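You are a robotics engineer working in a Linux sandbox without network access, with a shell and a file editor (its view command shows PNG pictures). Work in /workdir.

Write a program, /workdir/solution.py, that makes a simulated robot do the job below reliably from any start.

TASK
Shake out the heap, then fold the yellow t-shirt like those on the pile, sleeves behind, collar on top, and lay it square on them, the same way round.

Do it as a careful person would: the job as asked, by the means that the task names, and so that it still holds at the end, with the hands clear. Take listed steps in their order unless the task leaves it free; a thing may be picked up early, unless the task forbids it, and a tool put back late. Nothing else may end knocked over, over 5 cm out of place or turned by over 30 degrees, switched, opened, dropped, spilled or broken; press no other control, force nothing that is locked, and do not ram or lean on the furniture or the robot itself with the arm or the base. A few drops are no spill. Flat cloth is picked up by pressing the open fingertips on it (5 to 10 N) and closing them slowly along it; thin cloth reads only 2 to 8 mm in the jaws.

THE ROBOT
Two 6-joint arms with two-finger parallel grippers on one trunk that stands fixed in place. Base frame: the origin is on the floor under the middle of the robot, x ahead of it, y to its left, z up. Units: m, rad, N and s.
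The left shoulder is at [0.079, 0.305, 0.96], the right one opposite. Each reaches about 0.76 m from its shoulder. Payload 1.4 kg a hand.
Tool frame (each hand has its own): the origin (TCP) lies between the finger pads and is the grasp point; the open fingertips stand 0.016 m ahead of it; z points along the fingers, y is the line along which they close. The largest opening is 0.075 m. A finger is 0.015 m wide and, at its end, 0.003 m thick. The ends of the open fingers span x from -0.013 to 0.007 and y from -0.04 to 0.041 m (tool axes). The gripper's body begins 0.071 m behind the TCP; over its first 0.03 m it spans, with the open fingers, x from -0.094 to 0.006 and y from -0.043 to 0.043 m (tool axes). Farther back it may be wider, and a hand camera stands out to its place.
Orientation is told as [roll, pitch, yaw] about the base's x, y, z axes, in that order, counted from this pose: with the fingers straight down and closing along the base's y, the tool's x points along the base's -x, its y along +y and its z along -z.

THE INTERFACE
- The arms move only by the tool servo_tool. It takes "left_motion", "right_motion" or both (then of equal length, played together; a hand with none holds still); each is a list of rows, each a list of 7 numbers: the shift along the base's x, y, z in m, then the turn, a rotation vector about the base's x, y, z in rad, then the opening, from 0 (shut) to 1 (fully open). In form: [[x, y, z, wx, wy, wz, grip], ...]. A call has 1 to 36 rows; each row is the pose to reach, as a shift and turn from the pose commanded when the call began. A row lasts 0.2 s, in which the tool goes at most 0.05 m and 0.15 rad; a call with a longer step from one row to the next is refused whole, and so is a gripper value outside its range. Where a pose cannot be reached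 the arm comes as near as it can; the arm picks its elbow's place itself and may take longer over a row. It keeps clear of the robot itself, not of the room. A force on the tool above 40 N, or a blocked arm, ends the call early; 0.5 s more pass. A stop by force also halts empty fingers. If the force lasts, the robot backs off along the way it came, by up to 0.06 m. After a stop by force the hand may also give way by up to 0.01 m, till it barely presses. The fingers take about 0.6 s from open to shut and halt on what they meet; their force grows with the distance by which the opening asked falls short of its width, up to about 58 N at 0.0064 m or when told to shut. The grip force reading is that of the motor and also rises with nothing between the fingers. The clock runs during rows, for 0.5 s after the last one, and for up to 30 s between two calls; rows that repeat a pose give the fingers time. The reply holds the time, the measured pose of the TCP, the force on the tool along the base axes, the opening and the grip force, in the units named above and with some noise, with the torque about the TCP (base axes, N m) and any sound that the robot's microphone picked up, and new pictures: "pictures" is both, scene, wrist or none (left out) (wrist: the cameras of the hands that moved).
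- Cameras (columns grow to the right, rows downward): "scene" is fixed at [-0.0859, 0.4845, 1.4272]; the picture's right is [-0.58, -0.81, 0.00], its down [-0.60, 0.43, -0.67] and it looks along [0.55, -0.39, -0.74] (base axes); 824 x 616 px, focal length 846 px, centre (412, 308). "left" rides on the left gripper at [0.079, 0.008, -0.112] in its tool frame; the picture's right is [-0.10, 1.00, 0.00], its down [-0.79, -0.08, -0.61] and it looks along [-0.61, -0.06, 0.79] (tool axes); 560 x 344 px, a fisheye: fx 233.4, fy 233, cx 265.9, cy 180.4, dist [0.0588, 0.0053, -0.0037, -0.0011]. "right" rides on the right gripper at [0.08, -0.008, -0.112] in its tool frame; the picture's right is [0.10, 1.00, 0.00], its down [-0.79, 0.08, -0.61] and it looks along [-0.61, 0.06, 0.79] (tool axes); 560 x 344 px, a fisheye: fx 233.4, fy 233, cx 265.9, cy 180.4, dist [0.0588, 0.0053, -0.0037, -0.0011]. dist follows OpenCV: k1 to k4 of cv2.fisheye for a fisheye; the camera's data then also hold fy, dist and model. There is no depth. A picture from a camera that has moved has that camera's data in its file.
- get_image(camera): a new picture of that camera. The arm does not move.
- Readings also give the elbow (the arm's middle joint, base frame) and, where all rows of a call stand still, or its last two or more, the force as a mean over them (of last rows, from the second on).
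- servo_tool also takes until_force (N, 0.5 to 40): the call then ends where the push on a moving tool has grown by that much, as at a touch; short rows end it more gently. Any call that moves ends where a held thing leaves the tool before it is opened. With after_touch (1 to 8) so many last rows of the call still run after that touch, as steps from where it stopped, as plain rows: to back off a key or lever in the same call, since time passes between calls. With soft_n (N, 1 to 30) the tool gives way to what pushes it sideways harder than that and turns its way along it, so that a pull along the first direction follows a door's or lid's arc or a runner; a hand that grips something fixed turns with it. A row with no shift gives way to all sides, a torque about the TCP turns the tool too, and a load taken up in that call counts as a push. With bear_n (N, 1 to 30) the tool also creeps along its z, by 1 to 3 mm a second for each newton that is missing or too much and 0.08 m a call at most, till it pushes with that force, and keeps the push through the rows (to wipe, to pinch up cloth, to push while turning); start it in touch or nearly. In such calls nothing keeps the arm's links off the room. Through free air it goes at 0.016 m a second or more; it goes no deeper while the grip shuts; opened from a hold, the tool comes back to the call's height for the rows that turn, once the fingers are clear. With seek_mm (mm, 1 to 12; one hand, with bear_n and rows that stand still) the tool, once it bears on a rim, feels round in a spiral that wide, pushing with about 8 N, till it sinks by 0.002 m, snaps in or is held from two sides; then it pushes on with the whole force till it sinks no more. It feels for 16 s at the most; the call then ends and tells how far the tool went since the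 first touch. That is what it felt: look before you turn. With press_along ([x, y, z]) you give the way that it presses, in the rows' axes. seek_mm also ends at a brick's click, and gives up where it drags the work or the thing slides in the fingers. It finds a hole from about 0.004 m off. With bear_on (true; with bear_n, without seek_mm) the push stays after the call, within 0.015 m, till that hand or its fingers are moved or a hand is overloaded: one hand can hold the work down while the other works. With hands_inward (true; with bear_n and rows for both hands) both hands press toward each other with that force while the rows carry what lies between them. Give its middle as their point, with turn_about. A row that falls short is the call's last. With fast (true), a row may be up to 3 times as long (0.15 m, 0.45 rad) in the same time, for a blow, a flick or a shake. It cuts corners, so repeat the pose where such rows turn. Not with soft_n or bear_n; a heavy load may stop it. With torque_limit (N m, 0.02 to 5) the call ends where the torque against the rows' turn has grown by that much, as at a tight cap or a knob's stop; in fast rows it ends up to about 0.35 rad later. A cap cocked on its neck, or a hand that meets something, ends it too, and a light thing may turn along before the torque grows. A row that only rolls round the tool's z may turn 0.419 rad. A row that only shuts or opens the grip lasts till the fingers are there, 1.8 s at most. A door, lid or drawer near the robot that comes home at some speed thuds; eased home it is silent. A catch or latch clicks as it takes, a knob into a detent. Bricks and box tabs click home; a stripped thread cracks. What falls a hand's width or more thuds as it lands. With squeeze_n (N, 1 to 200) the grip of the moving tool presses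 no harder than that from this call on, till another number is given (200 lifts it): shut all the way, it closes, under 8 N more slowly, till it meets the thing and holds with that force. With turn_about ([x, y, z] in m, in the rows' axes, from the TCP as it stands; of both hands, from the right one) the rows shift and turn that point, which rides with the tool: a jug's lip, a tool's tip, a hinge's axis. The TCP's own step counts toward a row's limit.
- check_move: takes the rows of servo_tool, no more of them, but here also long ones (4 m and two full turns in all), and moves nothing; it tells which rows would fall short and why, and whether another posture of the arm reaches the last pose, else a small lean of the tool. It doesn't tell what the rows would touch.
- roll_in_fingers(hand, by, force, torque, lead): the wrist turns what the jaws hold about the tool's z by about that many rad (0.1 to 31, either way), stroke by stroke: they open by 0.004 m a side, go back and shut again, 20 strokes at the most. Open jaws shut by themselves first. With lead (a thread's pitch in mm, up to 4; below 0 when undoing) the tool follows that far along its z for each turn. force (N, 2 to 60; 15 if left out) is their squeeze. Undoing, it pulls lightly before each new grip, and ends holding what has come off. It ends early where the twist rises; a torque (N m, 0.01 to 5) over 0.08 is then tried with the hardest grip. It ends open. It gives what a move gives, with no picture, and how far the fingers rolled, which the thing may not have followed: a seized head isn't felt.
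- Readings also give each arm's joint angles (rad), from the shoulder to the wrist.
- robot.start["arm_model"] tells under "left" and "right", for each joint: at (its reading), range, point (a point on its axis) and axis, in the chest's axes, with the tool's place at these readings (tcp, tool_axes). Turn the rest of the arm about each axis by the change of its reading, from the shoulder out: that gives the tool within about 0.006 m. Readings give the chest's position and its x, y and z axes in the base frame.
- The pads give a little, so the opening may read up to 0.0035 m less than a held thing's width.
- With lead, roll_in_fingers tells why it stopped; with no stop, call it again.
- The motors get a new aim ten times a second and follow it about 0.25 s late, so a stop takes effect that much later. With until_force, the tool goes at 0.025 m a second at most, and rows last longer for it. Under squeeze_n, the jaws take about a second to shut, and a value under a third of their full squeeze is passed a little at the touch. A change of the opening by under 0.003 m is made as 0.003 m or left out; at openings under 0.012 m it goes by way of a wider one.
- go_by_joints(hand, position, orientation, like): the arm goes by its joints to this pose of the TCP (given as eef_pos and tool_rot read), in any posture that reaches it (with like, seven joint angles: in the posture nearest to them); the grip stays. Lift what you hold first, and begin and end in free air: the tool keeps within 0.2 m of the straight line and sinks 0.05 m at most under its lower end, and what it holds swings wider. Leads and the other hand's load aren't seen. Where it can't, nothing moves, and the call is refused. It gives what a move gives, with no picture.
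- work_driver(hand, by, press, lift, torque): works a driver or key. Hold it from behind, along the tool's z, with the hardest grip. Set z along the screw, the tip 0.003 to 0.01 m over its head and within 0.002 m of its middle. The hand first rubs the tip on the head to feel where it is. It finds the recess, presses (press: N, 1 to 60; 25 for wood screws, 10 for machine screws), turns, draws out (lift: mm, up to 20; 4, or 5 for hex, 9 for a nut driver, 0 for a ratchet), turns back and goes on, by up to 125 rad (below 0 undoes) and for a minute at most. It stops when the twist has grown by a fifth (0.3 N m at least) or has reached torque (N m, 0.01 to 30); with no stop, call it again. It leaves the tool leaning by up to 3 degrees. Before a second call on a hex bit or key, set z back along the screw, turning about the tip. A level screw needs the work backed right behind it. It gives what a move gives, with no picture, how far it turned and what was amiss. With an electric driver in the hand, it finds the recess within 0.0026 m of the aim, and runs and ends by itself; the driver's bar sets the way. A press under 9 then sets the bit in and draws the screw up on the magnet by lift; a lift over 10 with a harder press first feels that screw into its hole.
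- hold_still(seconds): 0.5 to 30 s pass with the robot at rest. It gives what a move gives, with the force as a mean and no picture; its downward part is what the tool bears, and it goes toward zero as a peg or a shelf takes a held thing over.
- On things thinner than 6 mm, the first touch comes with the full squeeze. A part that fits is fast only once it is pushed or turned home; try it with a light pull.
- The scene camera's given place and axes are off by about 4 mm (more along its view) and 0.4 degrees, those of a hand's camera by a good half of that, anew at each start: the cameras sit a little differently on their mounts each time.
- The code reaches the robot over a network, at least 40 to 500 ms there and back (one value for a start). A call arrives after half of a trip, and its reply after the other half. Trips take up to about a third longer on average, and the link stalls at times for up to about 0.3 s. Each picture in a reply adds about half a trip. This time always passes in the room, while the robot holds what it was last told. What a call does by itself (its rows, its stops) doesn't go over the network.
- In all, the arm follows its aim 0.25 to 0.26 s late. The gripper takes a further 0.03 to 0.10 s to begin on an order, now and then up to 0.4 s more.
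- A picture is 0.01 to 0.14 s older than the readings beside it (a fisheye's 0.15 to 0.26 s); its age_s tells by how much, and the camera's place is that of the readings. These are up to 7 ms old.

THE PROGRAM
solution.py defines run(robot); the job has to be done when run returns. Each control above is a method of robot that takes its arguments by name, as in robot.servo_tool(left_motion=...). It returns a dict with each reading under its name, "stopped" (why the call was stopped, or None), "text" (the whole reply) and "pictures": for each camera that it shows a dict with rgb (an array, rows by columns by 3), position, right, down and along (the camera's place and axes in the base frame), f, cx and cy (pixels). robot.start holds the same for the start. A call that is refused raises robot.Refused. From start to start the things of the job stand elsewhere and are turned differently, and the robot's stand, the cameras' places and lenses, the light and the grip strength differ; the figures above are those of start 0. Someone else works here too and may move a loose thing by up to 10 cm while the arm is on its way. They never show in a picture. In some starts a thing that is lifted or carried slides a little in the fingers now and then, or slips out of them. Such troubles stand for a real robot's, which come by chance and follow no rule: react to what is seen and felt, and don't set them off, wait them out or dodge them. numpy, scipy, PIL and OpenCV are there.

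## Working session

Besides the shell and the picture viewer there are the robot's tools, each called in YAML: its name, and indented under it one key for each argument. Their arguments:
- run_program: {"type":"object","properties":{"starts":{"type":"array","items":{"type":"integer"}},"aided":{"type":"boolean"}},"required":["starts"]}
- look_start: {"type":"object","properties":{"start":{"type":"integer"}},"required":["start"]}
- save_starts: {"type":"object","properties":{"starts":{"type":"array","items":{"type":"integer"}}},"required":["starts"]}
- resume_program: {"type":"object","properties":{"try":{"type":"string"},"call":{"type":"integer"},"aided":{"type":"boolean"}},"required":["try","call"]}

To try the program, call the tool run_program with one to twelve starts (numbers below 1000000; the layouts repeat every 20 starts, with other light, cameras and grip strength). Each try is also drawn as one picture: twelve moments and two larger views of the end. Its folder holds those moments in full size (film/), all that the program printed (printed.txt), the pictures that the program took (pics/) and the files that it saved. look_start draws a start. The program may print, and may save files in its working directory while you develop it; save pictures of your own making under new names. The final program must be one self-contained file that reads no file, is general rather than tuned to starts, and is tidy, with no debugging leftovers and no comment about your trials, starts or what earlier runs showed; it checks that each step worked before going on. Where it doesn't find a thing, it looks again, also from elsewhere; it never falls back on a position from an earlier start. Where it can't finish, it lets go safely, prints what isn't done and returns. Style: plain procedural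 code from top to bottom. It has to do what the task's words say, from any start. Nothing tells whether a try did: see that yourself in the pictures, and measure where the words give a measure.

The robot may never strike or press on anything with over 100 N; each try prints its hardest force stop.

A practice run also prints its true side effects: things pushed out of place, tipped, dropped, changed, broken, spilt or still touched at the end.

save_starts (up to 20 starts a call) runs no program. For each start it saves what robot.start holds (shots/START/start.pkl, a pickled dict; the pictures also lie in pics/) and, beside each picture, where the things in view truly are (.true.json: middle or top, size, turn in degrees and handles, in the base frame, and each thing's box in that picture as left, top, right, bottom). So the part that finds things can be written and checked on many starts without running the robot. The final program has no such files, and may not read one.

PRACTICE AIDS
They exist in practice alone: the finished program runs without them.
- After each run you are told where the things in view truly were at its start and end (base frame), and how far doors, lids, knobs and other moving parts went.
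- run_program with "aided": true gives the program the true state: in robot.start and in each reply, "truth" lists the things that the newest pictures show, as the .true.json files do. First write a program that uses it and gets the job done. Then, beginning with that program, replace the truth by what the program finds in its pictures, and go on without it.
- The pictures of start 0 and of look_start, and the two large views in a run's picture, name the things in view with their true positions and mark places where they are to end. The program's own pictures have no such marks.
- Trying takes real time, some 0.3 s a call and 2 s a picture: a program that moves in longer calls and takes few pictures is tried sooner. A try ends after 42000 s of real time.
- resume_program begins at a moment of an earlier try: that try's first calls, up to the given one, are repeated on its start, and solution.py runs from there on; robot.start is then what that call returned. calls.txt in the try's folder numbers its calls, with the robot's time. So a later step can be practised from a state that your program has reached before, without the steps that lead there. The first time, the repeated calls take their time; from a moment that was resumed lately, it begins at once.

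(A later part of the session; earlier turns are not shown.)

View /workdir/view/a.png

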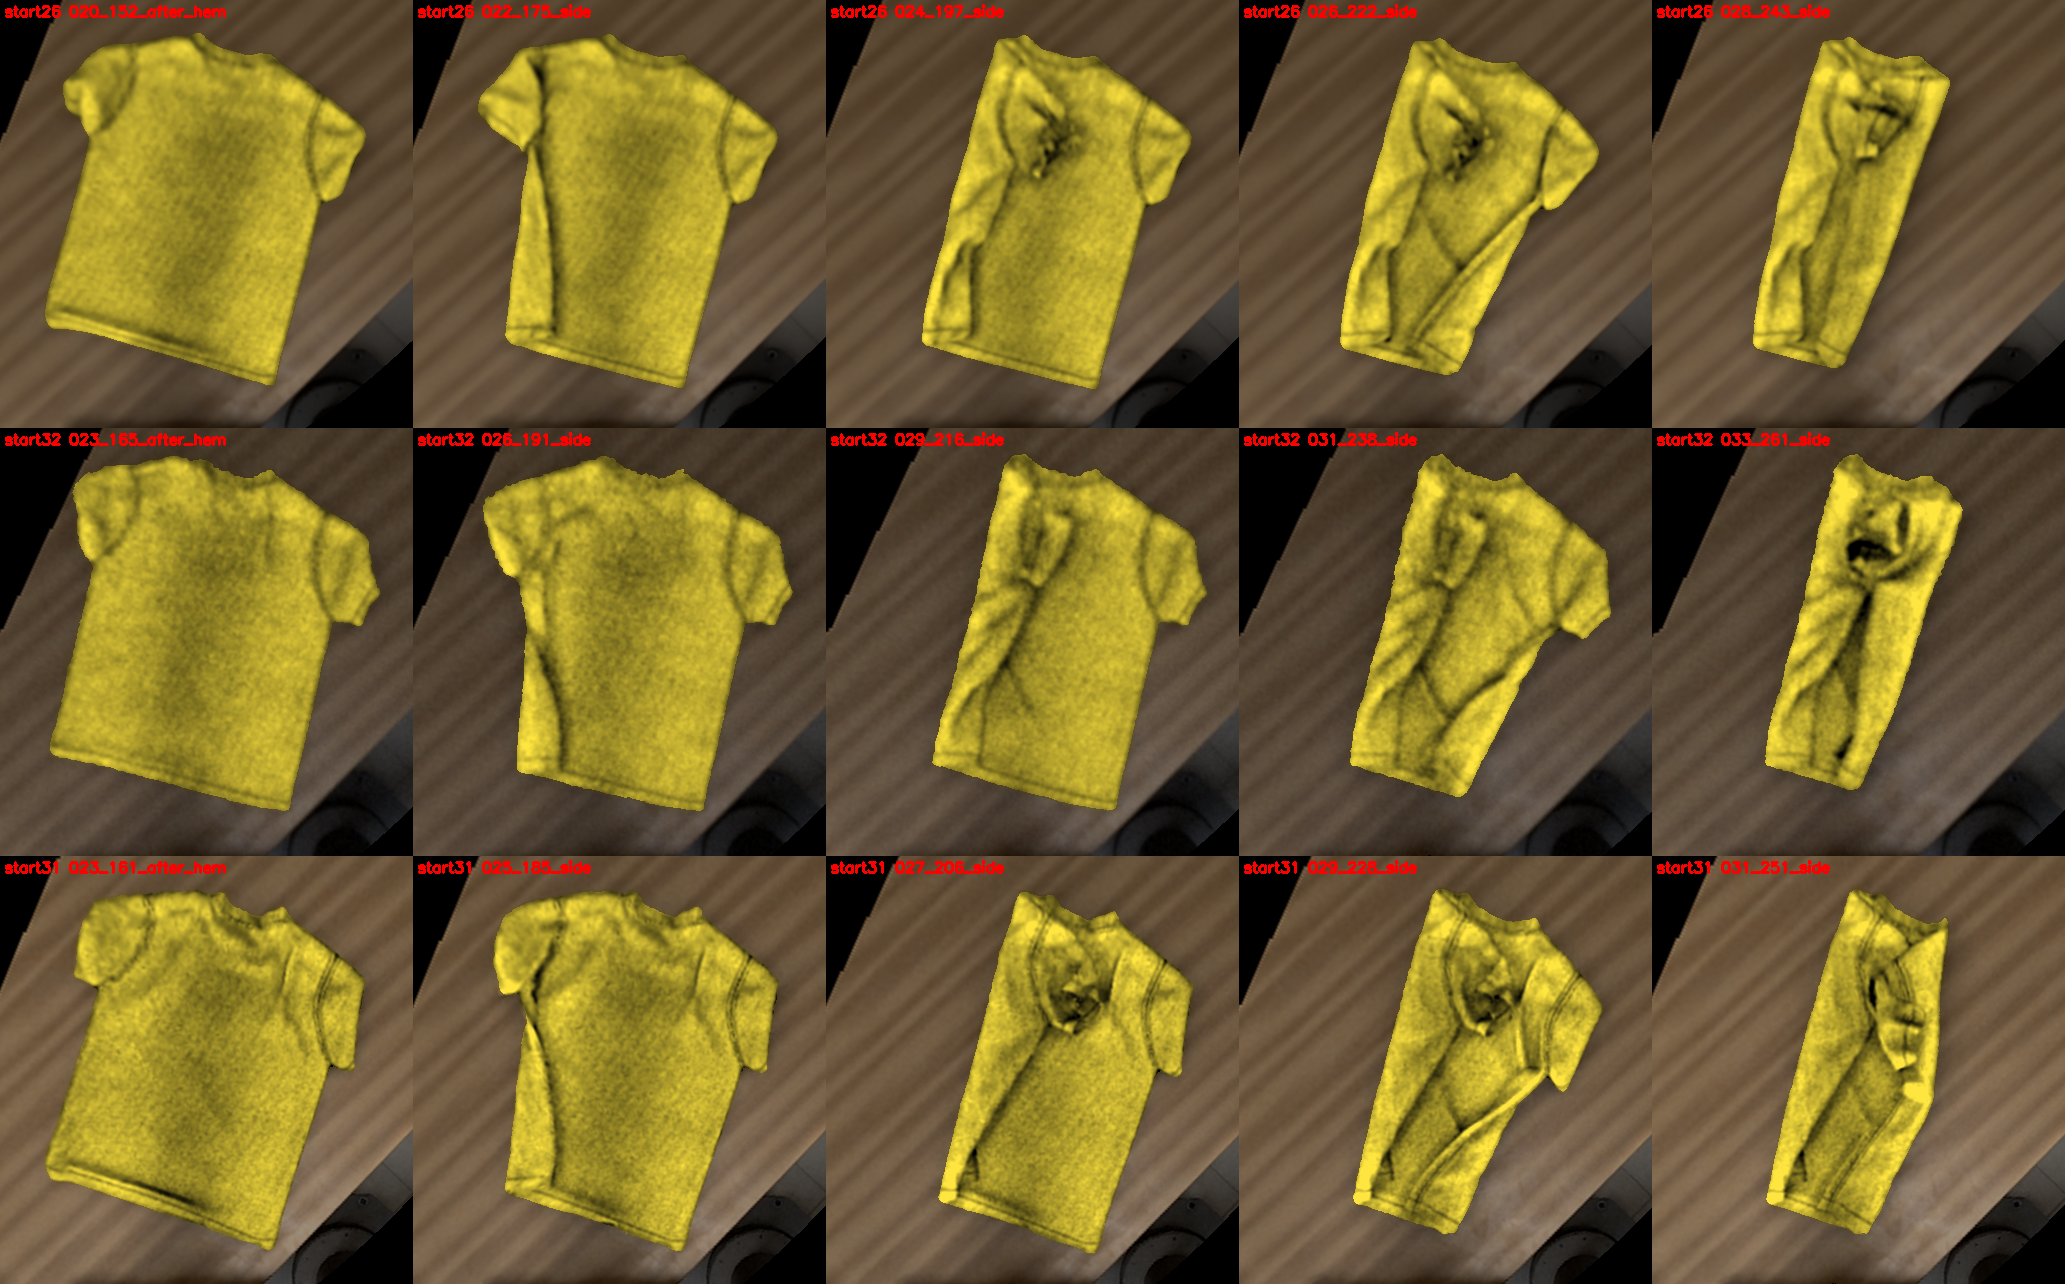

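```bash
cd /workdir; ls; ls dev; wc -l dev/m*.py; cat dev/m1.py
```

```text
__pycache__
dev
pics
runs
shots
solution.py
start0
view
act2.py
base.py
big.py
brief.sh
devlog.py
ed.py
fake.py
fake2.py
geo.py
lib.py
lib2.py
m1.py
m2.py
m3.py
m4.py
mk.sh
mont.py
motion.py
near.py
old
onpile.py
pack.py
piles.pkl
pinches.py
raw.py
shapes.py
sol019.py
story.py
t_dry.py
tops.py
tow.py
truthpile.py
vision.py
x_pinch.py
x_place.py
x_probe.py
x_tow.py
zoom.py
  357 dev/m1.py
  260 dev/m2.py
  172 dev/m3.py
  408 dev/m4.py
   19 dev/mont.py
  148 dev/motion.py
 1364 total
"""Shakes out the yellow t-shirt, folds it and lays it on the pile.

The shirt is lifted, shaken and laid out until it lies flat on its front. Both sides are folded
onto its back and the hem onto the shoulders. It is then turned over and drawn onto the pile.
"""
import itertools
import math
import pickle  #DEV
import time  #DEV

import cv2
import numpy as np
from scipy.ndimage import gaussian_filter1d, maximum_filter1d
from scipy.optimize import least_squares
from scipy.spatial.transform import Rotation
np.set_printoptions(precision=3, suppress=True, linewidth=200)  #DEV

# The robot
HANDS = ("left", "right")
BASE = {"left": np.array([0.06, 0.3, 0.96]), "right": np.array([0.06, -0.3, 0.96])}
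LOW = np.array([-2.5, -1.5, 0.06, -1.51, -1.5, -2.03])
HIGH = np.array([2.5, 2.03, 3.03, 1.51, 1.5, 2.03])
UP = np.array([0.0, 0.0, 1.0])
DOWN = np.diag([-1.0, 1.0, -1.0])
TOOL = np.array([0.044, 0.0, 0.1663])
WIDEST = 0.075
BEAM = (np.array([-0.166, -0.435, 0.8]), np.array([0.166, 0.435, 0.86]))
SHELL = np.array([[x, side * y, z, radius] for side in (1, -1) for x, y, z, radius in (
    (0.005, 0.02, 0.01, 0.002), (0.004, 0.03, -0.043, 0.005), (-0.039, 0.018, -0.034, 0.015), (0.091, 0, -0.119, 0.01),
    (-0.004, 0.035, -0.065, 0.01), (-0.076, 0.025, -0.067, 0.023), (-0.049, 0, -0.144, 0.026))])
TIPS = np.array([[0.007, 0, 0.016], [-0.013, 0, 0.016]])
HULL = np.array([[x, y, -0.071] for x in (-0.094, 0.006) for y in (-0.055, 0, 0.055)]
                + [[x, y, -0.035] for x in (-0.045, 0.007) for y in (-0.05, 0, 0.05)]
                + [[x, y, z] for x in (0.062, 0.1) for y in (-0.022, 0.022) for z in (-0.095, -0.13)])
FINGER = np.array([[0.008, -0.001, 0.018], [0.008, 0.005, 0.018], [-0.014, -0.001, 0.018], [-0.014, 0.005, 0.018],
                   [0.008, -0.001, -0.065], [0.008, 0.03, -0.045], [0.008, 0.03, -0.065], [-0.07, -0.001, -0.05],
                   [-0.07, 0.03, -0.05]])
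PALM = np.array([[x, y, z] for x in (0.008, -0.02, -0.09) for y in (-0.046, 0.046) for z in (-0.06, -0.085)])
LOOKOUT = np.array([-0.12, -0.04, 1.02, 1.38, -0.07, -1.88])
LEANS = sorted(itertools.product(np.arange(-2, 2, 0.08), repeat=2), key=np.linalg.norm)[:1400]

# The table and the shirts
TABLE_Z = 0.74
WALL = (np.array([0.7071, -0.7071]), 0.575)
PILE_Z = 0.782
TOW_Z = PILE_Z + 0.073
SHIRT_WIDTH, SHIRT_LENGTH = 0.31, 0.425
FOLDED_WIDTH, FOLDED_LENGTH = 0.189, 0.229
PRINT_OFFSET = 0.035

# The map of the table as seen from above
CELL = 0.002
CORNER = np.array([-0.25, -0.25])
GRID = np.stack(np.meshgrid(np.arange(-0.25, 0.95, CELL), np.arange(-0.25, 1.1, CELL)), -1)

S = {}


class Trouble(Exception):
    """A step did not work."""


def log(*a):  #DEV
    with open("log.txt", "a") as f:  #DEV
        print(*a, file=f)  #DEV
#DEV
#DEV
# ---------------------------------------------------------------- geometry

def rot(v):
    return cv2.Rodrigues(np.asarray(v, float))[0]


def rotvec(R):
    return Rotation.from_matrix(R).as_rotvec()


def norm(v):
    return np.linalg.norm(v, axis=-1)


def unit(v):
    return np.asarray(v, float) / (norm(v) + 1e-12)


def wrap(a):
    return (a + np.pi) % (2 * np.pi) - np.pi


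def at(xy, z):
    return np.array([xy[0], xy[1], z])


def heading(a):
    return np.stack([np.cos(a), np.sin(a)], -1)


def bearing(v):
    return math.atan2(v[1], v[0])


def left_of(v):
    return np.stack([-v[..., 1], v[..., 0]], -1)


def local(points, frame):
    """A frame is an origin and a direction; gives how far the points lie to its left and along it."""
    return (points - frame[0]) @ np.array([left_of(frame[1]), frame[1]]).T


def world(points, frame):
    return frame[0] + np.asarray(points) @ np.array([left_of(frame[1]), frame[1]])


def off_pile(points, pile):
    """How far the points lie outside of the pile's edges."""
    return norm(np.maximum(np.abs(local(points, pile)) - [FOLDED_WIDTH / 2, FOLDED_LENGTH / 2], 0))


def ground(xy):
    return PILE_Z if S["pile"] and off_pile(xy, S["pile"]) < 0.01 else TABLE_Z


# ---------------------------------------------------------------- the arms

def forward(hand, q):
    out = at(heading(q[0]), 0)
    a = q[1] + q[2] + q[3]
    upper, fore, last, across = (math.sin(b) * out + math.cos(b) * UP
                                 for b in (q[1], q[1] + q[2] - 0.24, a, a + np.pi / 2))
    wrist = BASE[hand] + 0.02 * out + 0.264 * upper + 0.2522 * fore + 0.074 * last
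    R = np.column_stack([across, np.cross(UP, out), last]) @ rot([-q[4], 0, 0]) @ rot([0, 0, q[5]])
    return wrist + R @ TOOL, R


def inverse(hand, p, R):
    """The joint angles for a pose, whatever their ranges."""
    w = p - R @ TOOL - BASE[hand]
    az = bearing(w)
    out, side = at(heading(az), 0), at(heading(az + np.pi / 2), 0)
    a = math.atan2(R[:, 2] @ out, R[2, 2])
    if a < -0.6:
        a += 2 * np.pi
    across = math.cos(a) * out - math.sin(a) * UP
    r, h = w @ out - 0.02 - 0.074 * math.sin(a), w[2] - 0.074 * math.cos(a)
    c = min(1, max(-1, (r * r + h * h - 0.264 ** 2 - 0.2522 ** 2) / (2 * 0.264 * 0.2522)))
    bend = math.acos(c)
    first = math.atan2(r, h) - math.atan2(0.2522 * math.sin(bend), 0.264 + 0.2522 * c)
    return np.array([az, first, bend + 0.24, a - first - bend - 0.24, math.asin(min(1, max(-1, R[:, 2] @ side))),
                     math.atan2(-(across @ R[:, 1]), across @ R[:, 0])])


def azimuth(hand, p):
    return bearing(p[:2] - BASE[hand][:2])


def posed(yaw, lean):
    """The tool turned by yaw, its fingers leaning toward the level vector lean by its length."""
    return rot([lean[1], -lean[0], 0]) @ rot(yaw * UP) @ DOWN


def split(R):
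    """The yaw and the lean of an orientation."""
    lean = unit(R[:2, 2]) * math.acos(np.clip(-R[2, 2], -1, 1))
    return bearing((rot([-lean[1], lean[0], 0]) @ R @ DOWN)[:, 0]), lean


def room(p, R):
    """How far the gripper stays from the beam, the shoulders and the wall."""
    x, y, z = balls = (p + SHELL[:, :3] @ R.T).T
    to_beam = norm(np.maximum(np.maximum(BEAM[0] - balls.T, balls.T - BEAM[1]), 0))
    to_shoulder = norm(np.column_stack([x, np.abs(y), np.maximum(z - 0.02, 0.96)]) - BASE["left"]) - 0.065
    return (np.min([to_beam, to_shoulder, WALL[1] - WALL[0] @ [x, y]], 0) - SHELL[:, 3]).min()


def allowed(hand, p, R, floor=TABLE_Z, slack=0.0):
    """Whether the arm reaches the pose with the gripper clear of the table, the wall and the robot."""
    q = inverse(hand, p, R)
    return (q[2] > 0.55 + 14 * slack and np.all(q > LOW + slack) and np.all(q < HIGH - slack)
            and p[2] + (HULL @ R[2]).min() > floor + 0.012 and room(p, R) > 0.008 + 0.4 * slack)


def clearance(poses):
    """About how much room is left between the two arms."""
    parts = []
    for hand, (p, R) in poses.items():
        q = inverse(hand, p, R)
        elbow = BASE[hand] + at((0.02 + 0.264 * math.sin(q[1])) * heading(q[0]), 0.264 * math.cos(q[1]))
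        joints = [BASE[hand], elbow, p - R @ TOOL, p + R @ [-0.044, 0, -0.09]]
        links = np.vstack([np.linspace(a, b, 10) for a, b in zip(joints, joints[1:])])
        parts.append((np.vstack([links, p + HULL @ R.T]), np.r_[[0.035] * len(links), [0] * len(HULL)]))
    (a, thick_a), (b, thick_b) = parts
    return (norm(a[:, None] - b) - thick_a[:, None] - thick_b).min()


def pose_at(hand, p, yaw, lean=(0, 0), slack=0.01):
    """A pose at p, or else just above it, with the yaw and the lean nearest to those wished."""
    az = azimuth(hand, p)
    yaw = az + np.clip(wrap(yaw - az), -1.8, 1.8)
    for rise in np.arange(0, 0.1, 0.015):
        for extra in LEANS:
            R = posed(yaw, np.add(lean, extra))
            if allowed(hand, p + rise * UP, R, slack=slack):
                return p + rise * UP, R
    raise Trouble("a place is out of reach")


def turned_yaw(hand, p, turn):
    """The yaw at p for a hand that turns by so much on its way there, as far as its wrist allows."""
    here, R = measured(hand)
    roll = wrap(split(R)[0] - azimuth(hand, here)) + turn + azimuth(hand, here) - azimuth(hand, p)
    return azimuth(hand, p) + np.clip(roll, -1.8, 1.8)


def lifted(hand, pose, rise):
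    return pose_at(hand, pose[0] + rise * UP, *split(pose[1]))


def stance(hand, edge, way, bite, lean=(0, 0), roll=0.0, dip=0.09):
    """How to stand on the cloth with one fingertip bite inside its edge and the other one outside; or None.

    Gives place, orientation, closing direction and opening. The outer finger dips a little lower, so that
    it scoops the cloth toward the inner one. Where the edge is too far away the bite goes deeper.
    """
    best = None
    for depth in bite + np.array([0, 0.012, 0.025, 0.04]):
        spot, opening = edge + depth * way, min(depth + 0.018, WIDEST)
        az = azimuth(hand, spot)
        for off, flip in itertools.product(sorted(np.arange(-1.4, 1.41, 0.1), key=abs), (0, np.pi)):
            axis = heading(bearing(way) + off)
            yaw = az + wrap(bearing(axis) + np.pi / 2 + flip - az)
            wish = heading(yaw) @ lean
            for tilt in sorted(np.arange(-0.56, 0.57, 0.07), key=lambda t: abs(t - wish)):
                cost = abs(off) + 0.6 * abs(tilt - wish) + 0.15 * abs(yaw - az - roll) + 25 * (depth - bite)
                if best and cost >= best[0]:
                    break
                R = rot(dip * np.cross(at(axis, 0), UP)) @ posed(yaw, tilt * heading(yaw))
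                tips = TIPS @ R.T
                lowest = np.average(tips, 0, np.exp(-(tips[:, 2] - tips[:, 2].min()) / 0.004))
                p = at(spot - opening / 2 * axis - lowest[:2], ground(spot) - tips[:, 2].min())
                if (allowed(hand, p, R, slack=0.02) and allowed(hand, p + 0.04 * UP, R)
                        and allowed(hand, p + at(opening / 2 * axis, -0.015), R, floor=0, slack=0.01)):
                    best = (cost, p, R, axis, opening)
                    break
    return best and best[1:]


def measured(hand):
    reply = S["reply"]
    return np.array(reply[hand + "_eef_pos"]), Rotation.from_euler("xyz", reply[hand + "_tool_rot"]).as_matrix() @ DOWN


def fingertips(hand):
    p, R = measured(hand)
    return p + 0.016 * R[:, 2]


def holds(hand):
    return S["grip"][hand] == 0 and 0.0012 < S["reply"][hand + "_opening"] < 0.035


def play(paths, rest=0, pressing=False, **options):
    """paths: hand -> rows of place, orientation and grip. So many rows of rest follow.

    A move counts from where the hand stands, or from its last command if it is pressing on something.
    """
    count = max(map(len, paths.values())) + rest
    paths = {h: [(*S["origin"][h], None)] + rows + rows[-1:] * (count - len(rows)) for h, rows in paths.items()}
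    for i in range(0, count, 36):
        motions, goals = {}, {h: rows[i:i + 37][-1] for h, rows in paths.items()}
        for h, rows in paths.items():
            p0, R0, _ = rows[i]
            motions[h + "_motion"] = [[*map(float, p - p0), *map(float, rotvec(R @ R0.T)), float(g)]
                                      for p, R, g in rows[i + 1:i + 37]]
        t0 = time.time()  #DEV
        try:
            S["reply"] = S["robot"].servo_tool(**motions, **options)
        except S["robot"].Refused as refusal:
            raise Trouble(f"a move was refused: {refusal}")
        for h, (p, R, g) in goals.items():  #DEV
            r, m = S["reply"], measured(h)  #DEV
            log("  t=%.1f (%.0fs)" % (r["t"], time.time() - t0), h, "to", p, "y%.1f" % split(R)[0], np.round(split(R)[1], 1), "err", m[0] - p, rotvec(m[1] @ R.T), "F", r[h + "_force"], "open", r[h + "_opening"], r["stopped"] or "", [v for k, v in r.items() if k.startswith(h + " hand")] or "", r.get("sound", ""))  #DEV
        for h, (p, R, grip) in goals.items():
            S["grip"][h], S["origin"][h] = grip, measured(h)
        if S["reply"]["stopped"]:
            raise Trouble(f"a move was stopped: {S['reply']['stopped']}")
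        if any(norm(measured(h)[0] - p) > 0.045 or norm(rotvec(measured(h)[1] @ R.T)) > 0.3 for h, (p, R, _) in goals.items()):
            raise Trouble("an arm fell short of its goal")
        if pressing:
            S["origin"].update({h: goal[:2] for h, goal in goals.items()})


def line(a, b, grip, step=0.04, least=1):
    turn = rotvec(b[1] @ a[1].T)
    n = max(least, math.ceil(norm(b[0] - a[0]) / step), math.ceil(norm(turn) / 0.13))
    return [(a[0] + (b[0] - a[0]) * k / n, rot(turn * k / n) @ a[1], grip) for k in range(1, n + 1)]


def into_rows(paths, grip, step):
    """Cuts finely drawn paths of equal length into the rows of a move."""
    costs = [[max(norm(b[0] - a[0]) / step, norm(rotvec(b[1] @ a[1].T)) / 0.14, 1e-6) for a, b in zip(path, path[1:])]
             for path in paths.values()]
    clock = np.concatenate([[0], np.cumsum(np.max(costs, 0))])
    marks = np.interp(np.linspace(0, clock[-1], math.ceil(clock[-1]) + 1)[1:], clock, np.arange(len(clock)))
    rows = {h: [] for h in paths}
    for (h, path), mark in itertools.product(paths.items(), marks):
        i = min(int(mark), len(path) - 2)
        (p, R), (p1, R1) = path[i:i + 2]
        rows[h].append((p + (p1 - p) * (mark - i), rot(rotvec(R1 @ R.T) * (mark - i)) @ R, grip))
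    return rows


def swing(hand, goal, grip):
    """Rows that take an empty hand to the goal by its joints."""
    start = S["origin"][hand]
    joints = np.linspace(inverse(hand, *start), inverse(hand, *goal), 25)[1:-1]
    return into_rows({hand: [start] + [forward(hand, q) for q in joints] + [goal]}, grip, 0.047)[hand]


def carry_path(hand, points, R_end, counts):
    """Poses through the points that lean outward as far as the arm needs."""
    p0, R0 = S["origin"][hand]
    (yaw0, lean0), (yaw1, lean1) = split(R0), split(R_end)
    yaw0 = azimuth(hand, p0) + wrap(yaw0 - azimuth(hand, p0))
    yaw1 = azimuth(hand, points[-1]) + wrap(yaw1 - azimuth(hand, points[-1]))
    legs = [np.linspace(a, b, n + 1)[1:] for a, b, n in zip([p0] + points, points, counts)]
    places = np.vstack([p0] + legs)
    outward = np.array([azimuth(hand, p) for p in places])
    yaws = np.clip(np.linspace(yaw0, yaw1, len(places)), outward - 1.9, outward + 1.9)
    leans = np.linspace(lean0, lean1, len(places))
    needs = [0]
    for p, yaw, lean, out in zip(places[1:], yaws[1:], leans[1:], heading(outward[1:])):
        fitting = (e + 0.03 * (e > 0) for e in np.arange(0, 2.1, 0.04) if allowed(hand, p, posed(yaw, lean + e * out)))
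        needs.append(next(fitting, needs[-1]))
    gone = np.concatenate([[0], np.cumsum(norm(np.diff(places, axis=0)))])
    path = [(p0, R0)]
    for p, yaw, lean, out, need, s in list(zip(places, yaws, leans, heading(outward), needs, gone))[1:]:
        early = min(np.max(needs - 3 * np.abs(gone - s)), 6 * s, 6 * (gone[-1] - s))
        R = posed(yaw, lean + max(early, need) * out)
        path.append((p, R if allowed(hand, p, R) else posed(yaw, lean + need * out)))
    return path


def move_held(rows, **options):
    play(rows, **options)
    if not all(map(holds, rows)):
        raise Trouble("the shirt slipped out of the fingers")


def carry(plans, step=0.047):
    """plans: hand -> (places on the way, last pose). The hands pass their places together."""
    points = {h: [*via, end[0]] for h, (via, end) in plans.items()}
    legs = np.max([norm(np.diff([S["origin"][h][0]] + points[h], axis=0)) for h in plans], 0)
    counts = np.maximum(np.ceil(legs / 0.012).astype(int), 2)
    move_held(into_rows({h: carry_path(h, points[h], end[1], counts) for h, (_, end) in plans.items()}, 0, step))
```

```bash
cd /workdir; cat dev/m2.py
```

```text
# ---------------------------------------------------------------- seeing

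def cells(xy):
    return (np.asarray(xy) - CORNER) / CELL


def disc(radius):
    size = 2 * round(radius / CELL) + 1
    return cv2.getStructuringElement(cv2.MORPH_ELLIPSE, (size, size))


def grown(mask, radius):
    return cv2.dilate(mask.astype(np.uint8), disc(radius)) > 0


def sample(image, points):
    where = cells(points).astype(np.float32)
    return cv2.remap(image.astype(np.float32), where[..., 0], where[..., 1], cv2.INTER_LINEAR)


def project(cam, points, widest=1.08):
    x, y, z = np.moveaxis((points - cam["position"]) @ cam["axes"], -1, 0)
    r = np.hypot(x, y) + 1e-9
    a = np.arctan2(r, z)
    bent = np.where(a < widest, a * np.polyval([*cam["dist"][::-1], 1], a * a), 50) / r
    return np.stack([cam["cx"] + cam["f"] * bent * x, cam["cy"] + cam["fy"] * bent * y], -1)


def picture(hand, tag=""):
    """A new picture from the hand's camera, with the gripper blacked out."""
    reply = S["robot"].get_image(camera=hand)
    keep(hand, tag, reply)  #DEV
    cam = dict(reply["pictures"][hand])
    p, R = measured(hand)
    cam.update(rgb=np.maximum(cam["rgb"], 1), position=np.array(cam["position"]), tcp=p,
               axes=np.column_stack([cam["right"], cam["down"], cam["along"]]))
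    finger = FINGER + [0, S["reply"][hand + "_opening"] / 2, 0]
    for part in (finger, finger * [1, -1, 1], PALM):
        cv2.fillConvexPoly(cam["rgb"], cv2.convexHull(np.int32(project(cam, p + part @ R.T, 3))), (0, 0, 0))
    return cam


def from_above(cam, z, turn=(0, 0, 0)):
    """The picture as a map, if all lay at the height z and the hand were off by turn (camera axes)."""
    points = (np.dstack([GRID, np.full(GRID.shape[:2], z)]) - cam["tcp"]) @ rot(cam["axes"] @ turn) + cam["tcp"]
    pixels = project(cam, points).astype(np.float32)
    top = cv2.remap(cam["rgb"], pixels[..., 0], pixels[..., 1], cv2.INTER_LINEAR)
    return top * ~grown(top.max(-1) == 0, CELL)[..., None]


def colours(top):
    """Masks of the yellow cloth, the bare wood, the blue print and pale things."""
    rgb = cv2.GaussianBlur(top.astype(np.float32), (0, 0), 0.8) + 4
    red, green = np.log(rgb[..., 0] / rgb[..., 1]), np.log(rgb[..., 1] / rgb[..., 2])
    score = green - 2 * red
    lit = (rgb.max(-1) > 28) & (top.max(-1) > 0)
    warm = lit & (red > 0.14) & (green > 0.18) & (score < 0.15)
    cast, warmth = -0.15, 0.7
    if warm.sum() > 500:
        cast, warmth = np.clip(np.median(score[warm]), -0.35, 0.05), np.median((red + green)[warm])
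    sure = lit & (score > cast + 0.45) & (green > 0.6)
    margin = np.clip(0.36 * (np.median(score[sure]) - cast), 0.22, 0.45) if sure.sum() > 100 else 0.35
    yellow = lit & (score > cast + margin) & (green > 0.42) & (red > -0.1)
    blue = lit & (red < -0.2) & (green < 0.25) & (rgb[..., 1] > 50)
    pale = lit & ~blue & (red + green < warmth - 0.33) & (rgb[..., 1] > 70)
    return dict(yellow=yellow, blue=blue, pale=pale, wood=lit & ~yellow & ~pale & (red > 0.14) & (green > 0.18))


def largest(mask):
    """The outline of the mask's largest patch, and the patch with its holes filled."""
    mask = cv2.morphologyEx(mask.astype(np.uint8), cv2.MORPH_OPEN, disc(0.003))
    found = cv2.findContours(mask, cv2.RETR_EXTERNAL, cv2.CHAIN_APPROX_NONE)[0]
    if not found:
        return np.zeros((0, 2)), mask > 0
    best = max(found, key=cv2.contourArea)
    return best[:, 0] * CELL + CORNER, cv2.drawContours(np.zeros_like(mask), [best], -1, 1, -1) > 0


def read_view(cams, z):
    """A map from pictures of the lookout posture, with the shirt's patch and outline."""
    turn = np.linalg.solve(S["weight"], S["evidence"])
    top = from_above(cams[0], z, turn)
    for cam in cams[1:]:
        top = np.where(top.any(-1, keepdims=True), top, from_above(cam, z, turn))
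    view = dict(colours(top), cam=cams[0], z=z, turn=turn, unseen=~top.any(-1), light=top[..., :2].mean(-1))
    view["top"] = top  #DEV
    patch = largest(view["yellow"])[1]
    view["outline"], view["patch"] = largest(view["yellow"] | (view["blue"] & grown(patch, 0.02)))
    return view


def shift_of(view, cam, xy, reach):
    """How far the cloth round xy lies in a close picture from where the view has it, and how well the two agree."""
    close = colours(from_above(cam, view["z"]))
    steps = np.arange(-0.11, 0.111, CELL)
    wider = np.arange(-0.11 - reach, 0.111 + reach, CELL)
    window, area = (np.stack(np.meshgrid(s, s), -1) for s in (steps, wider))
    votes = sample(close["yellow"] | close["blue"], xy + window) - sample(close["wood"], xy + window)
    votes *= np.exp(-0.5 * (norm(window) / 0.05) ** 2).astype(np.float32)
    fit = cv2.matchTemplate(2 * sample(view["patch"], xy + area) - 1, votes, cv2.TM_CCORR)
    shifts = window[0, 0] - area[:fit.shape[0], :fit.shape[1]]
    best = np.unravel_index(np.argmax(fit - 200 * (norm(shifts) / reach) ** 2), fit.shape)
    return shifts[best], fit[best] / (np.abs(votes).sum() + 1)


def learn(view, xy, shift, doubt):
    """Refines the estimate of how far the hand is really turned in the lookout posture."""
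    cam, point = view["cam"], at(xy, view["z"])
    ray = point - cam["position"]
    moves = np.cross(cam["axes"].T, point - cam["tcp"])
    J = (moves - np.outer(moves[:, 2] / ray[2], ray))[:, :2].T
    S["weight"] = S["weight"] + J.T @ J / doubt ** 2
    S["evidence"] = S["evidence"] + J.T @ (shift + J @ view["turn"]) / doubt ** 2


def share(mask, frame, across, along):
    """The part of a rectangle in the frame that the mask covers."""
    return sample(mask, world(np.stack(np.meshgrid(np.linspace(*across, 40), np.linspace(*along, 40)), -1), frame)).mean()


def find_tips(view):
    """The corners and ends of the cloth, sharpest first: place, the way into the cloth, and bluntness."""
    outline, kernel = view["outline"], disc(0.035).astype(np.float32)
    blunt = sample(cv2.filter2D(view["patch"].astype(np.float32), -1, kernel / kernel.sum()), outline[None])[0]
    cloth = GRID[view["patch"]]
    tips = []
    for i in np.argsort(blunt):
        near = norm(outline - outline[i]) < 0.025
        if (blunt[i] < 0.42 or not tips) and blunt[i] <= blunt[near].min() and all(norm(outline[i] - t[0]) > 0.02 for t in tips):
            tips.append((outline[i], unit(cloth[norm(cloth - outline[i]) < 0.05].mean(0) - outline[i]), blunt[i]))
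    return tips


def stitches(view, frame, across):
    """How plainly a dark line of stitches runs along the edge on which the frame stands."""
    strip = world(np.stack(np.meshgrid(np.linspace(*across, 80), np.arange(-0.03, 0.08, 0.001)), -1), frame)
    edge = gaussian_filter1d((1 - sample(view["patch"], strip)[:59]).sum(0), 3).round().astype(int)
    light = np.log(5 + np.take_along_axis(sample(view["light"], strip), edge + np.arange(8, 29)[:, None], 0))
    dark = maximum_filter1d((light[:-8] + light[8:]) / 2 - light[4:-4], 3, axis=0)[1:-1]
    return np.quantile(dark, 0.2, axis=1).max()


def find_hem(view, tips, least):
    """The frame on the middle of the hem that points into the shirt, and the hem's width; or None."""
    best, patch = (least, None), view["patch"]
    for (right, _, blunt_right), (left, _, blunt_left) in itertools.permutations(tips, 2):
        half = norm(left - right) / 2
        if not 0.115 < half < 0.175:
            continue
        frame = ((left + right) / 2, -left_of(unit(left - right)))
        middle = (0.03 - half, half - 0.03)
        body = share(patch, frame, middle, (0.025, 0.13)) - share(patch, frame, (-half, half), (-0.06, -0.02))
        if body < 0.85:
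            continue
        straight = share(patch, frame, middle, (0.003, 0.015)) - share(patch, frame, middle, (-0.015, -0.003))
        beside = max(share(patch, frame, (s * (half + 0.025), s * (half + 0.06)), (-0.03, 0.12)) for s in (1, -1))
        score = (body + 0.3 * straight - 0.6 * beside - 3 * abs(2 * half - SHIRT_WIDTH) - max(blunt_left, blunt_right)
                 + 8 * min(stitches(view, frame, middle), 0.05))
        log("   hem?", right, left, "score %.2f body %.2f straight %.2f beside %.2f width %.3f seam %.3f" % (score, body, straight, beside, 2 * half, stitches(view, frame, middle)))  #DEV
        if score > best[0]:
            best = (score, (frame, 2 * half))
    return best[1]


def square_up(view, frame, sides):
    """Fits the frame to the hem and to the given sides of the shirt."""
    for window in (0.04, 0.025, 0.015):
        u, w = local(view["outline"], frame).T
        rows, gaps = [[1, 0, 0], [0, 1, 0], [0, 0, 0.5]], [0, 0, 0]
        for i in np.flatnonzero((np.abs(u) < 0.08 + 0.02 * len(sides)) & (np.abs(w) < window)):
            rows.append([0, 1, -u[i]])
            gaps.append(w[i])
        for side in sides:
            for i in np.flatnonzero((np.abs(u - side * SHIRT_WIDTH / 2) < window) & (w > 0.03) & (w < 0.21)):
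                rows.append([1, 0, w[i]])
                gaps.append(u[i] - side * SHIRT_WIDTH / 2)
        across, along, turn = np.linalg.lstsq(np.array(rows), np.array(gaps), rcond=None)[0]
        frame = (world([across, along], frame), heading(bearing(frame[1]) + turn))
    return frame


def follow(before, frame, view, side):
    """Finds a frame of an earlier view again, by the part of the outline that a fold on this side leaves alone."""
    def window(margin):
        return np.stack(np.meshgrid(np.arange(-140 - margin, 141 + margin), np.arange(-135 - margin, 136 + margin)), -1) * CELL

    centre = np.array([0, SHIRT_LENGTH / 2])
    middle = (world(centre, frame), frame[1])
    rim = grown(before["patch"], 0.02) & grown(~before["patch"], 0.02)
    votes = sample((2.0 * before["patch"] - 1) * rim, world(window(0), middle)) * (side * window(0)[..., 0] < 0.06)
    best = (0.6, None)
    for way in heading(bearing(frame[1]) + np.radians(np.arange(-15, 15.1, 1))):
        fit = cv2.matchTemplate(2 * sample(view["patch"], world(window(55), (middle[0], way))) - 1, votes, cv2.TM_CCORR)
        row, column = np.unravel_index(fit.argmax(), fit.shape)
        if fit.max() / np.abs(votes).sum() > best[0]:
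            origin = world((np.array([column, row]) - 55) * CELL - centre, (middle[0], way))
            best = (fit.max() / np.abs(votes).sum(), (origin, way))
    log("FOLLOW", best)  #DEV
    if not best[1]:
        raise Trouble("the shirt has lost its shape")
    return best[1]


def outermost(view, frame, side, along):
    """The point of the outline that lies farthest out on one side, within a stretch of the frame."""
    u, w = local(view["outline"], frame).T
    inside = (w > along[0]) & (w < along[1])
    if not inside.any():
        raise Trouble("the shirt is not where it lay")
    far = np.max(side * u[inside])
    return np.array([side * far, np.median(w[inside & (side * u > far - 0.005)])])


def ends_at(view, frame, across):
    """Where the cloth begins and ends along the frame, on a line parallel to it."""
    u, w = local(view["outline"], frame).T
    w = w[np.abs(u - across) < 0.008]
    if not len(w):
        raise Trouble("the shirt is not where it lay")
    return w.min(), w.max()


def print_of(view, cloth):
    """The middle and the area of the blue print that lies on the given cloth."""
    count, labels, stats, middles = cv2.connectedComponentsWithStats(view["blue"].astype(np.uint8))
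    for i in 1 + np.argsort(-stats[1:, cv2.CC_STAT_AREA])[:6]:
        blob = labels == i
        if cloth[grown(blob, 0.016) & ~grown(blob, 0.008)].mean() > 0.6:
            return middles[i] * CELL + CORNER, stats[i, cv2.CC_STAT_AREA] * CELL ** 2
    return None, 0.0


def fit_folded(votes, guesses, reach):
    """The frame, near one of the guesses, of the folded shirt's rectangle that takes in the most votes."""
    steps = np.arange(-0.13 - reach, 0.13 + reach, CELL)
    window = np.stack(np.meshgrid(steps, steps), -1)
    size = tuple(2 * round(s / 2 / CELL) + 1 for s in (FOLDED_WIDTH, FOLDED_LENGTH))
    best = None
    for guess in guesses:
        score = cv2.GaussianBlur(cv2.blur(sample(votes, world(window, guess)), size), (0, 0), 3)
        score -= 0.01 * (norm(window) / reach) ** 2 + (norm(window) > reach)
        i = np.unravel_index(score.argmax(), score.shape)
        if best is None or score[i] > best[0]:
            best = (score[i], (world(window[i], guess), guess[1]))
    return best


def find_folded(view, colour, collars=np.arange(0, 6.28, 0.1)):
    """The frame on the middle of a folded shirt of that colour that points to its collar; or None."""
    spot, area = print_of(view, view[colour])
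    if area < 0.001:
        return None
    votes = (view[colour] | view["blue"]) * 1.0 - view["wood"]
    _, frame = fit_folded(votes, [(spot + PRINT_OFFSET * way, way) for way in heading(collars)], 0.02)
    ways = heading(bearing(frame[1]) + np.radians(np.arange(-6, 6.1, 0.5)))
    score, frame = fit_folded(votes, [(frame[0], way) for way in ways], 0.03)
    log("FOLDED", colour, frame, "score %.2f print" % score, local(spot, frame), area)  #DEV
    return frame if score > 0.55 else None
```

```bash
cd /workdir; cat dev/devlog.py dev/m3.py
```

```text
def keep(hand, tag, r):  #DEV
    for t in r.get("truth") or []:  #DEV
        if t["name"].startswith("yellow"): S["truth"] = t  #DEV
        if "white" in t["name"]: S["true pile"] = t  #DEV
    S["n"] = S.get("n", 0) + 1  #DEV
    r = {**S["reply"], **r}  #DEV
    d = dict(hand=hand, cam=r["pictures"][hand], truth=r.get("truth"), tag=tag, t=r["t"], eps=np.linalg.solve(S["weight"], S["evidence"]), weight=S["weight"], evidence=S["evidence"], pile=S.get("true pile"), frame=S.get("frame"))  #DEV
    if hand != "scene": d.update(pose=measured(hand), q=r[hand + "_joint angles"], opening=r[hand + "_opening"])  #DEV
    pickle.dump(d, open("shot_%03d_%03d_%s_%s.pkl" % (S["n"], int(r["t"]), hand, tag), "wb"))  #DEV
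    t = S.get("truth", {})  #DEV
    for u in r.get("truth") or []:  #DEV
        if "folded" in u["name"] and tag != "hover": log("   ", u["name"], u["centre"], u["yaw"], u["tilt"])  #DEV
    if tag not in ("hover", "shut"): log("SNAP", S["n"], tag, hand, t.get("own_corners"), t.get("neck"), t.get("lies_open"), t.get("top_z"))  #DEV
#DEV
#DEV
def snap(hand, tag):  #DEV
    keep(hand, tag, S["robot"].get_image(camera=hand))  #DEV
#DEV
#DEV
# ---------------------------------------------------------------- looking and handling

def parking():
    return {"right": swing("right", pose_at("right", np.array([0.38, -0.23, 0.98]), 0.3), 0.1)}


def look(spin, tag=""):
    """A picture from the left arm's lookout posture, turned by spin, with the right arm out of the way."""
    play({"left": swing("left", forward("left", LOOKOUT + [spin, 0, 0, 0, 0, 0]), 0.1), **parking()}, rest=2)
    return picture("left", tag)


def spin_for(xy):
    return float(np.clip(azimuth("left", xy) + 0.25, 0, 2.1))


def overview(tag, z=TABLE_Z + 0.004, spin=0.0):
    """A map with the whole shirt on it, from as many sides as that takes."""
    cams = []
    for extra in (0, 0.4, -0.35, 0.9, 1.6):
        cams.append(look(min(spin + extra, 2.3), tag if not cams else "more"))
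        view = read_view(cams, z)
        found = view["patch"].sum() * CELL ** 2 > 0.01
        if found and (len(cams) > 2 or not (grown(view["patch"], 0.006) & view["unseen"]).any()):
            return view
    raise Trouble("the shirt is not to be seen")


def press_and_close(stances):
    """Presses the open fingertips on the cloth with about 8 N and closes them along it."""
    rows, grips = {}, {h: opening / WIDEST for h, (*_, opening) in stances.items()}
    for h, (p, R, _, _) in stances.items():
        high, near, deep = ((p + z * UP, R) for z in (0.032, 0.012, 0.007 * norm(R[:2, 2]) - 0.006))
        rows[h] = swing(h, high, grips[h]) + line(high, near, grips[h], 0.021) + line(near, deep, grips[h], 0.007)
    play(rows, pressing=True)
    for _ in range(4):
        lack = {h: 8 - S["reply"][h + "_force"][2] for h in stances}
        rows = {h: [(S["origin"][h][0] - np.clip(lack[h] / 1200, -0.008, 0.006) * UP, R, grips[h])]
                for h, (_, R, _, _) in stances.items() if abs(lack[h]) > 3}
        if not rows:
            break
        play(rows, pressing=True)
    play({h: [(S["origin"][h][0] + at(axis, 0) * opening / 2 * slid, R, grips[h] * (1 - shut))
              for slid, shut in ((0.5, 0.25), (0.75, 0.5), (1, 0.75), (1, 1))]
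          for h, (_, R, axis, opening) in stances.items()}, pressing=True)


def pinch(view, grasps, bite=0.022, lean=0.0, rolls=None, doubt=0.01):
    """grasps: hand -> (a point on the cloth's edge, the way into the cloth). Gives the bite that took hold.

    Each hand corrects its aim by a close picture. One that comes up empty looks again and bites deeper.
    """
    middle = np.mean([edge for edge, _ in grasps.values()], 0)
    shifts = {h: np.zeros(2) for h in grasps}
    rolls = dict(rolls or {h: 0 for h in grasps})

    def stance_of(h, depth=bite, dip=0.09):
        edge, way = grasps[h]
        found = stance(h, edge + shifts[h], way, depth, lean * unit(middle - edge), rolls[h], dip)
        if not found:
            raise Trouble("the shirt's edge is out of reach")
        rolls[h] = wrap(split(found[1])[0] - azimuth(h, found[0]))
        return found

    rows = {}
    for h in grasps:
        *pose, _, opening = stance_of(h)
        high = lifted(h, pose, 0.11)
        rows[h] = swing(h, high, opening / WIDEST) + line(high, lifted(h, pose, 0.06), opening / WIDEST, 0.03)
        log("PINCH", h, grasps[h], split(pose[1]), "r %.3f" % norm(pose[0][:2] - BASE[h][:2]), "opening %.3f" % opening)  #DEV
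    for depth, dip in ((bite, 0.09), (bite + 0.013, 0.16), (bite + 0.026, 0.04)):
        play(rows, rest=1)
        for h in rows:
            before = shifts[h]
            shifts[h], agreement = shift_of(view, picture(h, "hover"), grasps[h][0], 0.08)
            log("shift", h, shifts[h], "agree %.2f" % agreement)  #DEV
            if norm(shifts[h] - before) > 0.025:
                play({h: swing(h, lifted(h, stance_of(h)[:2], 0.06), S["grip"][h])}, rest=2)
                shifts[h], agreement = shift_of(view, picture(h, "hover"), grasps[h][0], 0.08)
                log("shift again", h, shifts[h], "agree %.2f" % agreement)  #DEV
            if agreement < 0.5:
                raise Trouble("the shirt is not where it lay")
            if depth == bite:
                learn(view, grasps[h][0], shifts[h], doubt if h == "left" else 2 * doubt)
        log("eps", np.linalg.solve(S["weight"], S["evidence"]))  #DEV
        press_and_close({h: stance_of(h, depth, dip) for h in rows})
        rows = {h: line(S["origin"][h], lifted(h, measured(h), 0.07), 0.7, least=4) for h in rows if not holds(h)}
        if not rows:
            return depth
        log("EMPTY", list(rows))  #DEV
    raise Trouble("the fingers got no hold on the shirt")


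def release(hands, away=(0, 0), opening=0.035, sweep=(0, 0)):
    """Opens the hands and lifts them off. With sweep, they first stroke the edge that they held down flat."""
    rows, grip = {}, opening / WIDEST
    for h in hands:
        p, R = S["origin"][h]
        rows[h] = [(p + k * 0.001 * UP, R, grip) for k in (1, 2, 3)]
        if norm(sweep):
            p, R = pose_at(h, p + at(sweep, 0.006), *split(R))
            rows[h] += line(rows[h][-1], (p, R), grip, 0.02)
        out = pose_at(h, p - (0.025 + 0.04 * norm(R[:2, 2])) * R[:, 2] + at(away, 0), *split(R))
        rows[h] += line(rows[h][-1], out, grip, 0.02) + line(out, lifted(h, out, 0.08), grip)
    play(rows)


def let_go():
    """Puts down what the hands still hold, well on the table, and takes them up from it."""
    for _ in range(3):
        try:
            high = [h for h in HANDS if holds(h) and fingertips(h)[2] > ground(fingertips(h)[:2]) + 0.07]
            if high:
                middle = np.mean([measured(h)[0] for h in high], 0)
                move = at([0.44, 0.28 if "left" in high else 0.15], middle[2]) - middle
                plans = {}
                for h in high:
                    p = measured(h)[0] + move
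                    low = at(p, TABLE_Z + 0.05)
                    plans[h] = ([p], pose_at(h, low, turned_yaw(h, low, 0)))
                carry(plans)
            busy = [h for h in HANDS if S["grip"][h] == 0 or fingertips(h)[2] < TABLE_Z + 0.09]
            if busy:
                release(busy)
            return
        except Trouble as trouble:
            print("While letting go:", trouble)
    play({h: [(*S["origin"][h], 0.5)] * 3 for h in HANDS})


def lay(tops, ends):
    """Lifts the shirt to the tops, shakes it there and draws it out over the table to the ends."""
    hands = list(tops)

    def yaw_for(h, places):
        if len(hands) == 1:
            return 0.0
        now = measured("left")[0] - measured("right")[0]
        return turned_yaw(h, places[h], wrap(bearing(places["left"] - places["right"]) - bearing(now)))

    drag = np.mean([ends[h] - tops[h][:2] for h in hands], 0)
    high = {h: pose_at(h, tops[h], yaw_for(h, tops)) for h in hands}
    low = {h: pose_at(h, at(ends[h], TABLE_Z + 0.032), yaw_for(h, ends), -0.5 * unit(drag)) for h in hands}
    carry({h: ([measured(h)[0] + 0.1 * UP], high[h]) for h in hands})
    jerk = at(0.06 * unit(drag), -0.1)
    move_held({h: [(p + k * jerk, R, 0) for k in (1, 1, 0, 0, 1, 1, 0, 0, 0)] for h, (p, R) in high.items()}, fast=True)
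    snap("scene", "hang")  #DEV
    carry({h: ([at(tops[h], TABLE_Z + 0.028 + 0.9 * norm(drag))], low[h]) for h in hands})
    return unit(drag)


def both(middle, across, span):
    """Places for the two hands, span apart on a line in the direction across."""
    reach = np.zeros(len(middle))
    reach[:2] = span / 2 * heading(across)
    return {"left": middle + reach, "right": middle - reach}


def turn_over(hands, way, steps, lean, step):
    """Carries the held edge through steps of distance along way and height; the fingers end leaning back."""
    plans = {}
    for h in hands:
        R, tip = measured(h)[1], fingertips(h)
        yaw, tilt = split(R)
        kept = tilt - (tilt @ way) * way if len(hands) > 1 else np.zeros(2)
        tips = [tip + at(gone * way, height) for gone, height in steps]
        R_end = pose_at(h, tips[-1] + 0.016 * UP, yaw, kept - lean * way)[1]
        points = [p - 0.016 * unit(R[:, 2] + (R_end - R)[:, 2] * (k + 1) / len(tips)) for k, p in enumerate(tips)]
        plans[h] = (points[:-1], pose_at(h, points[-1], yaw, split(R_end)[1]))
    carry(plans, step)
```

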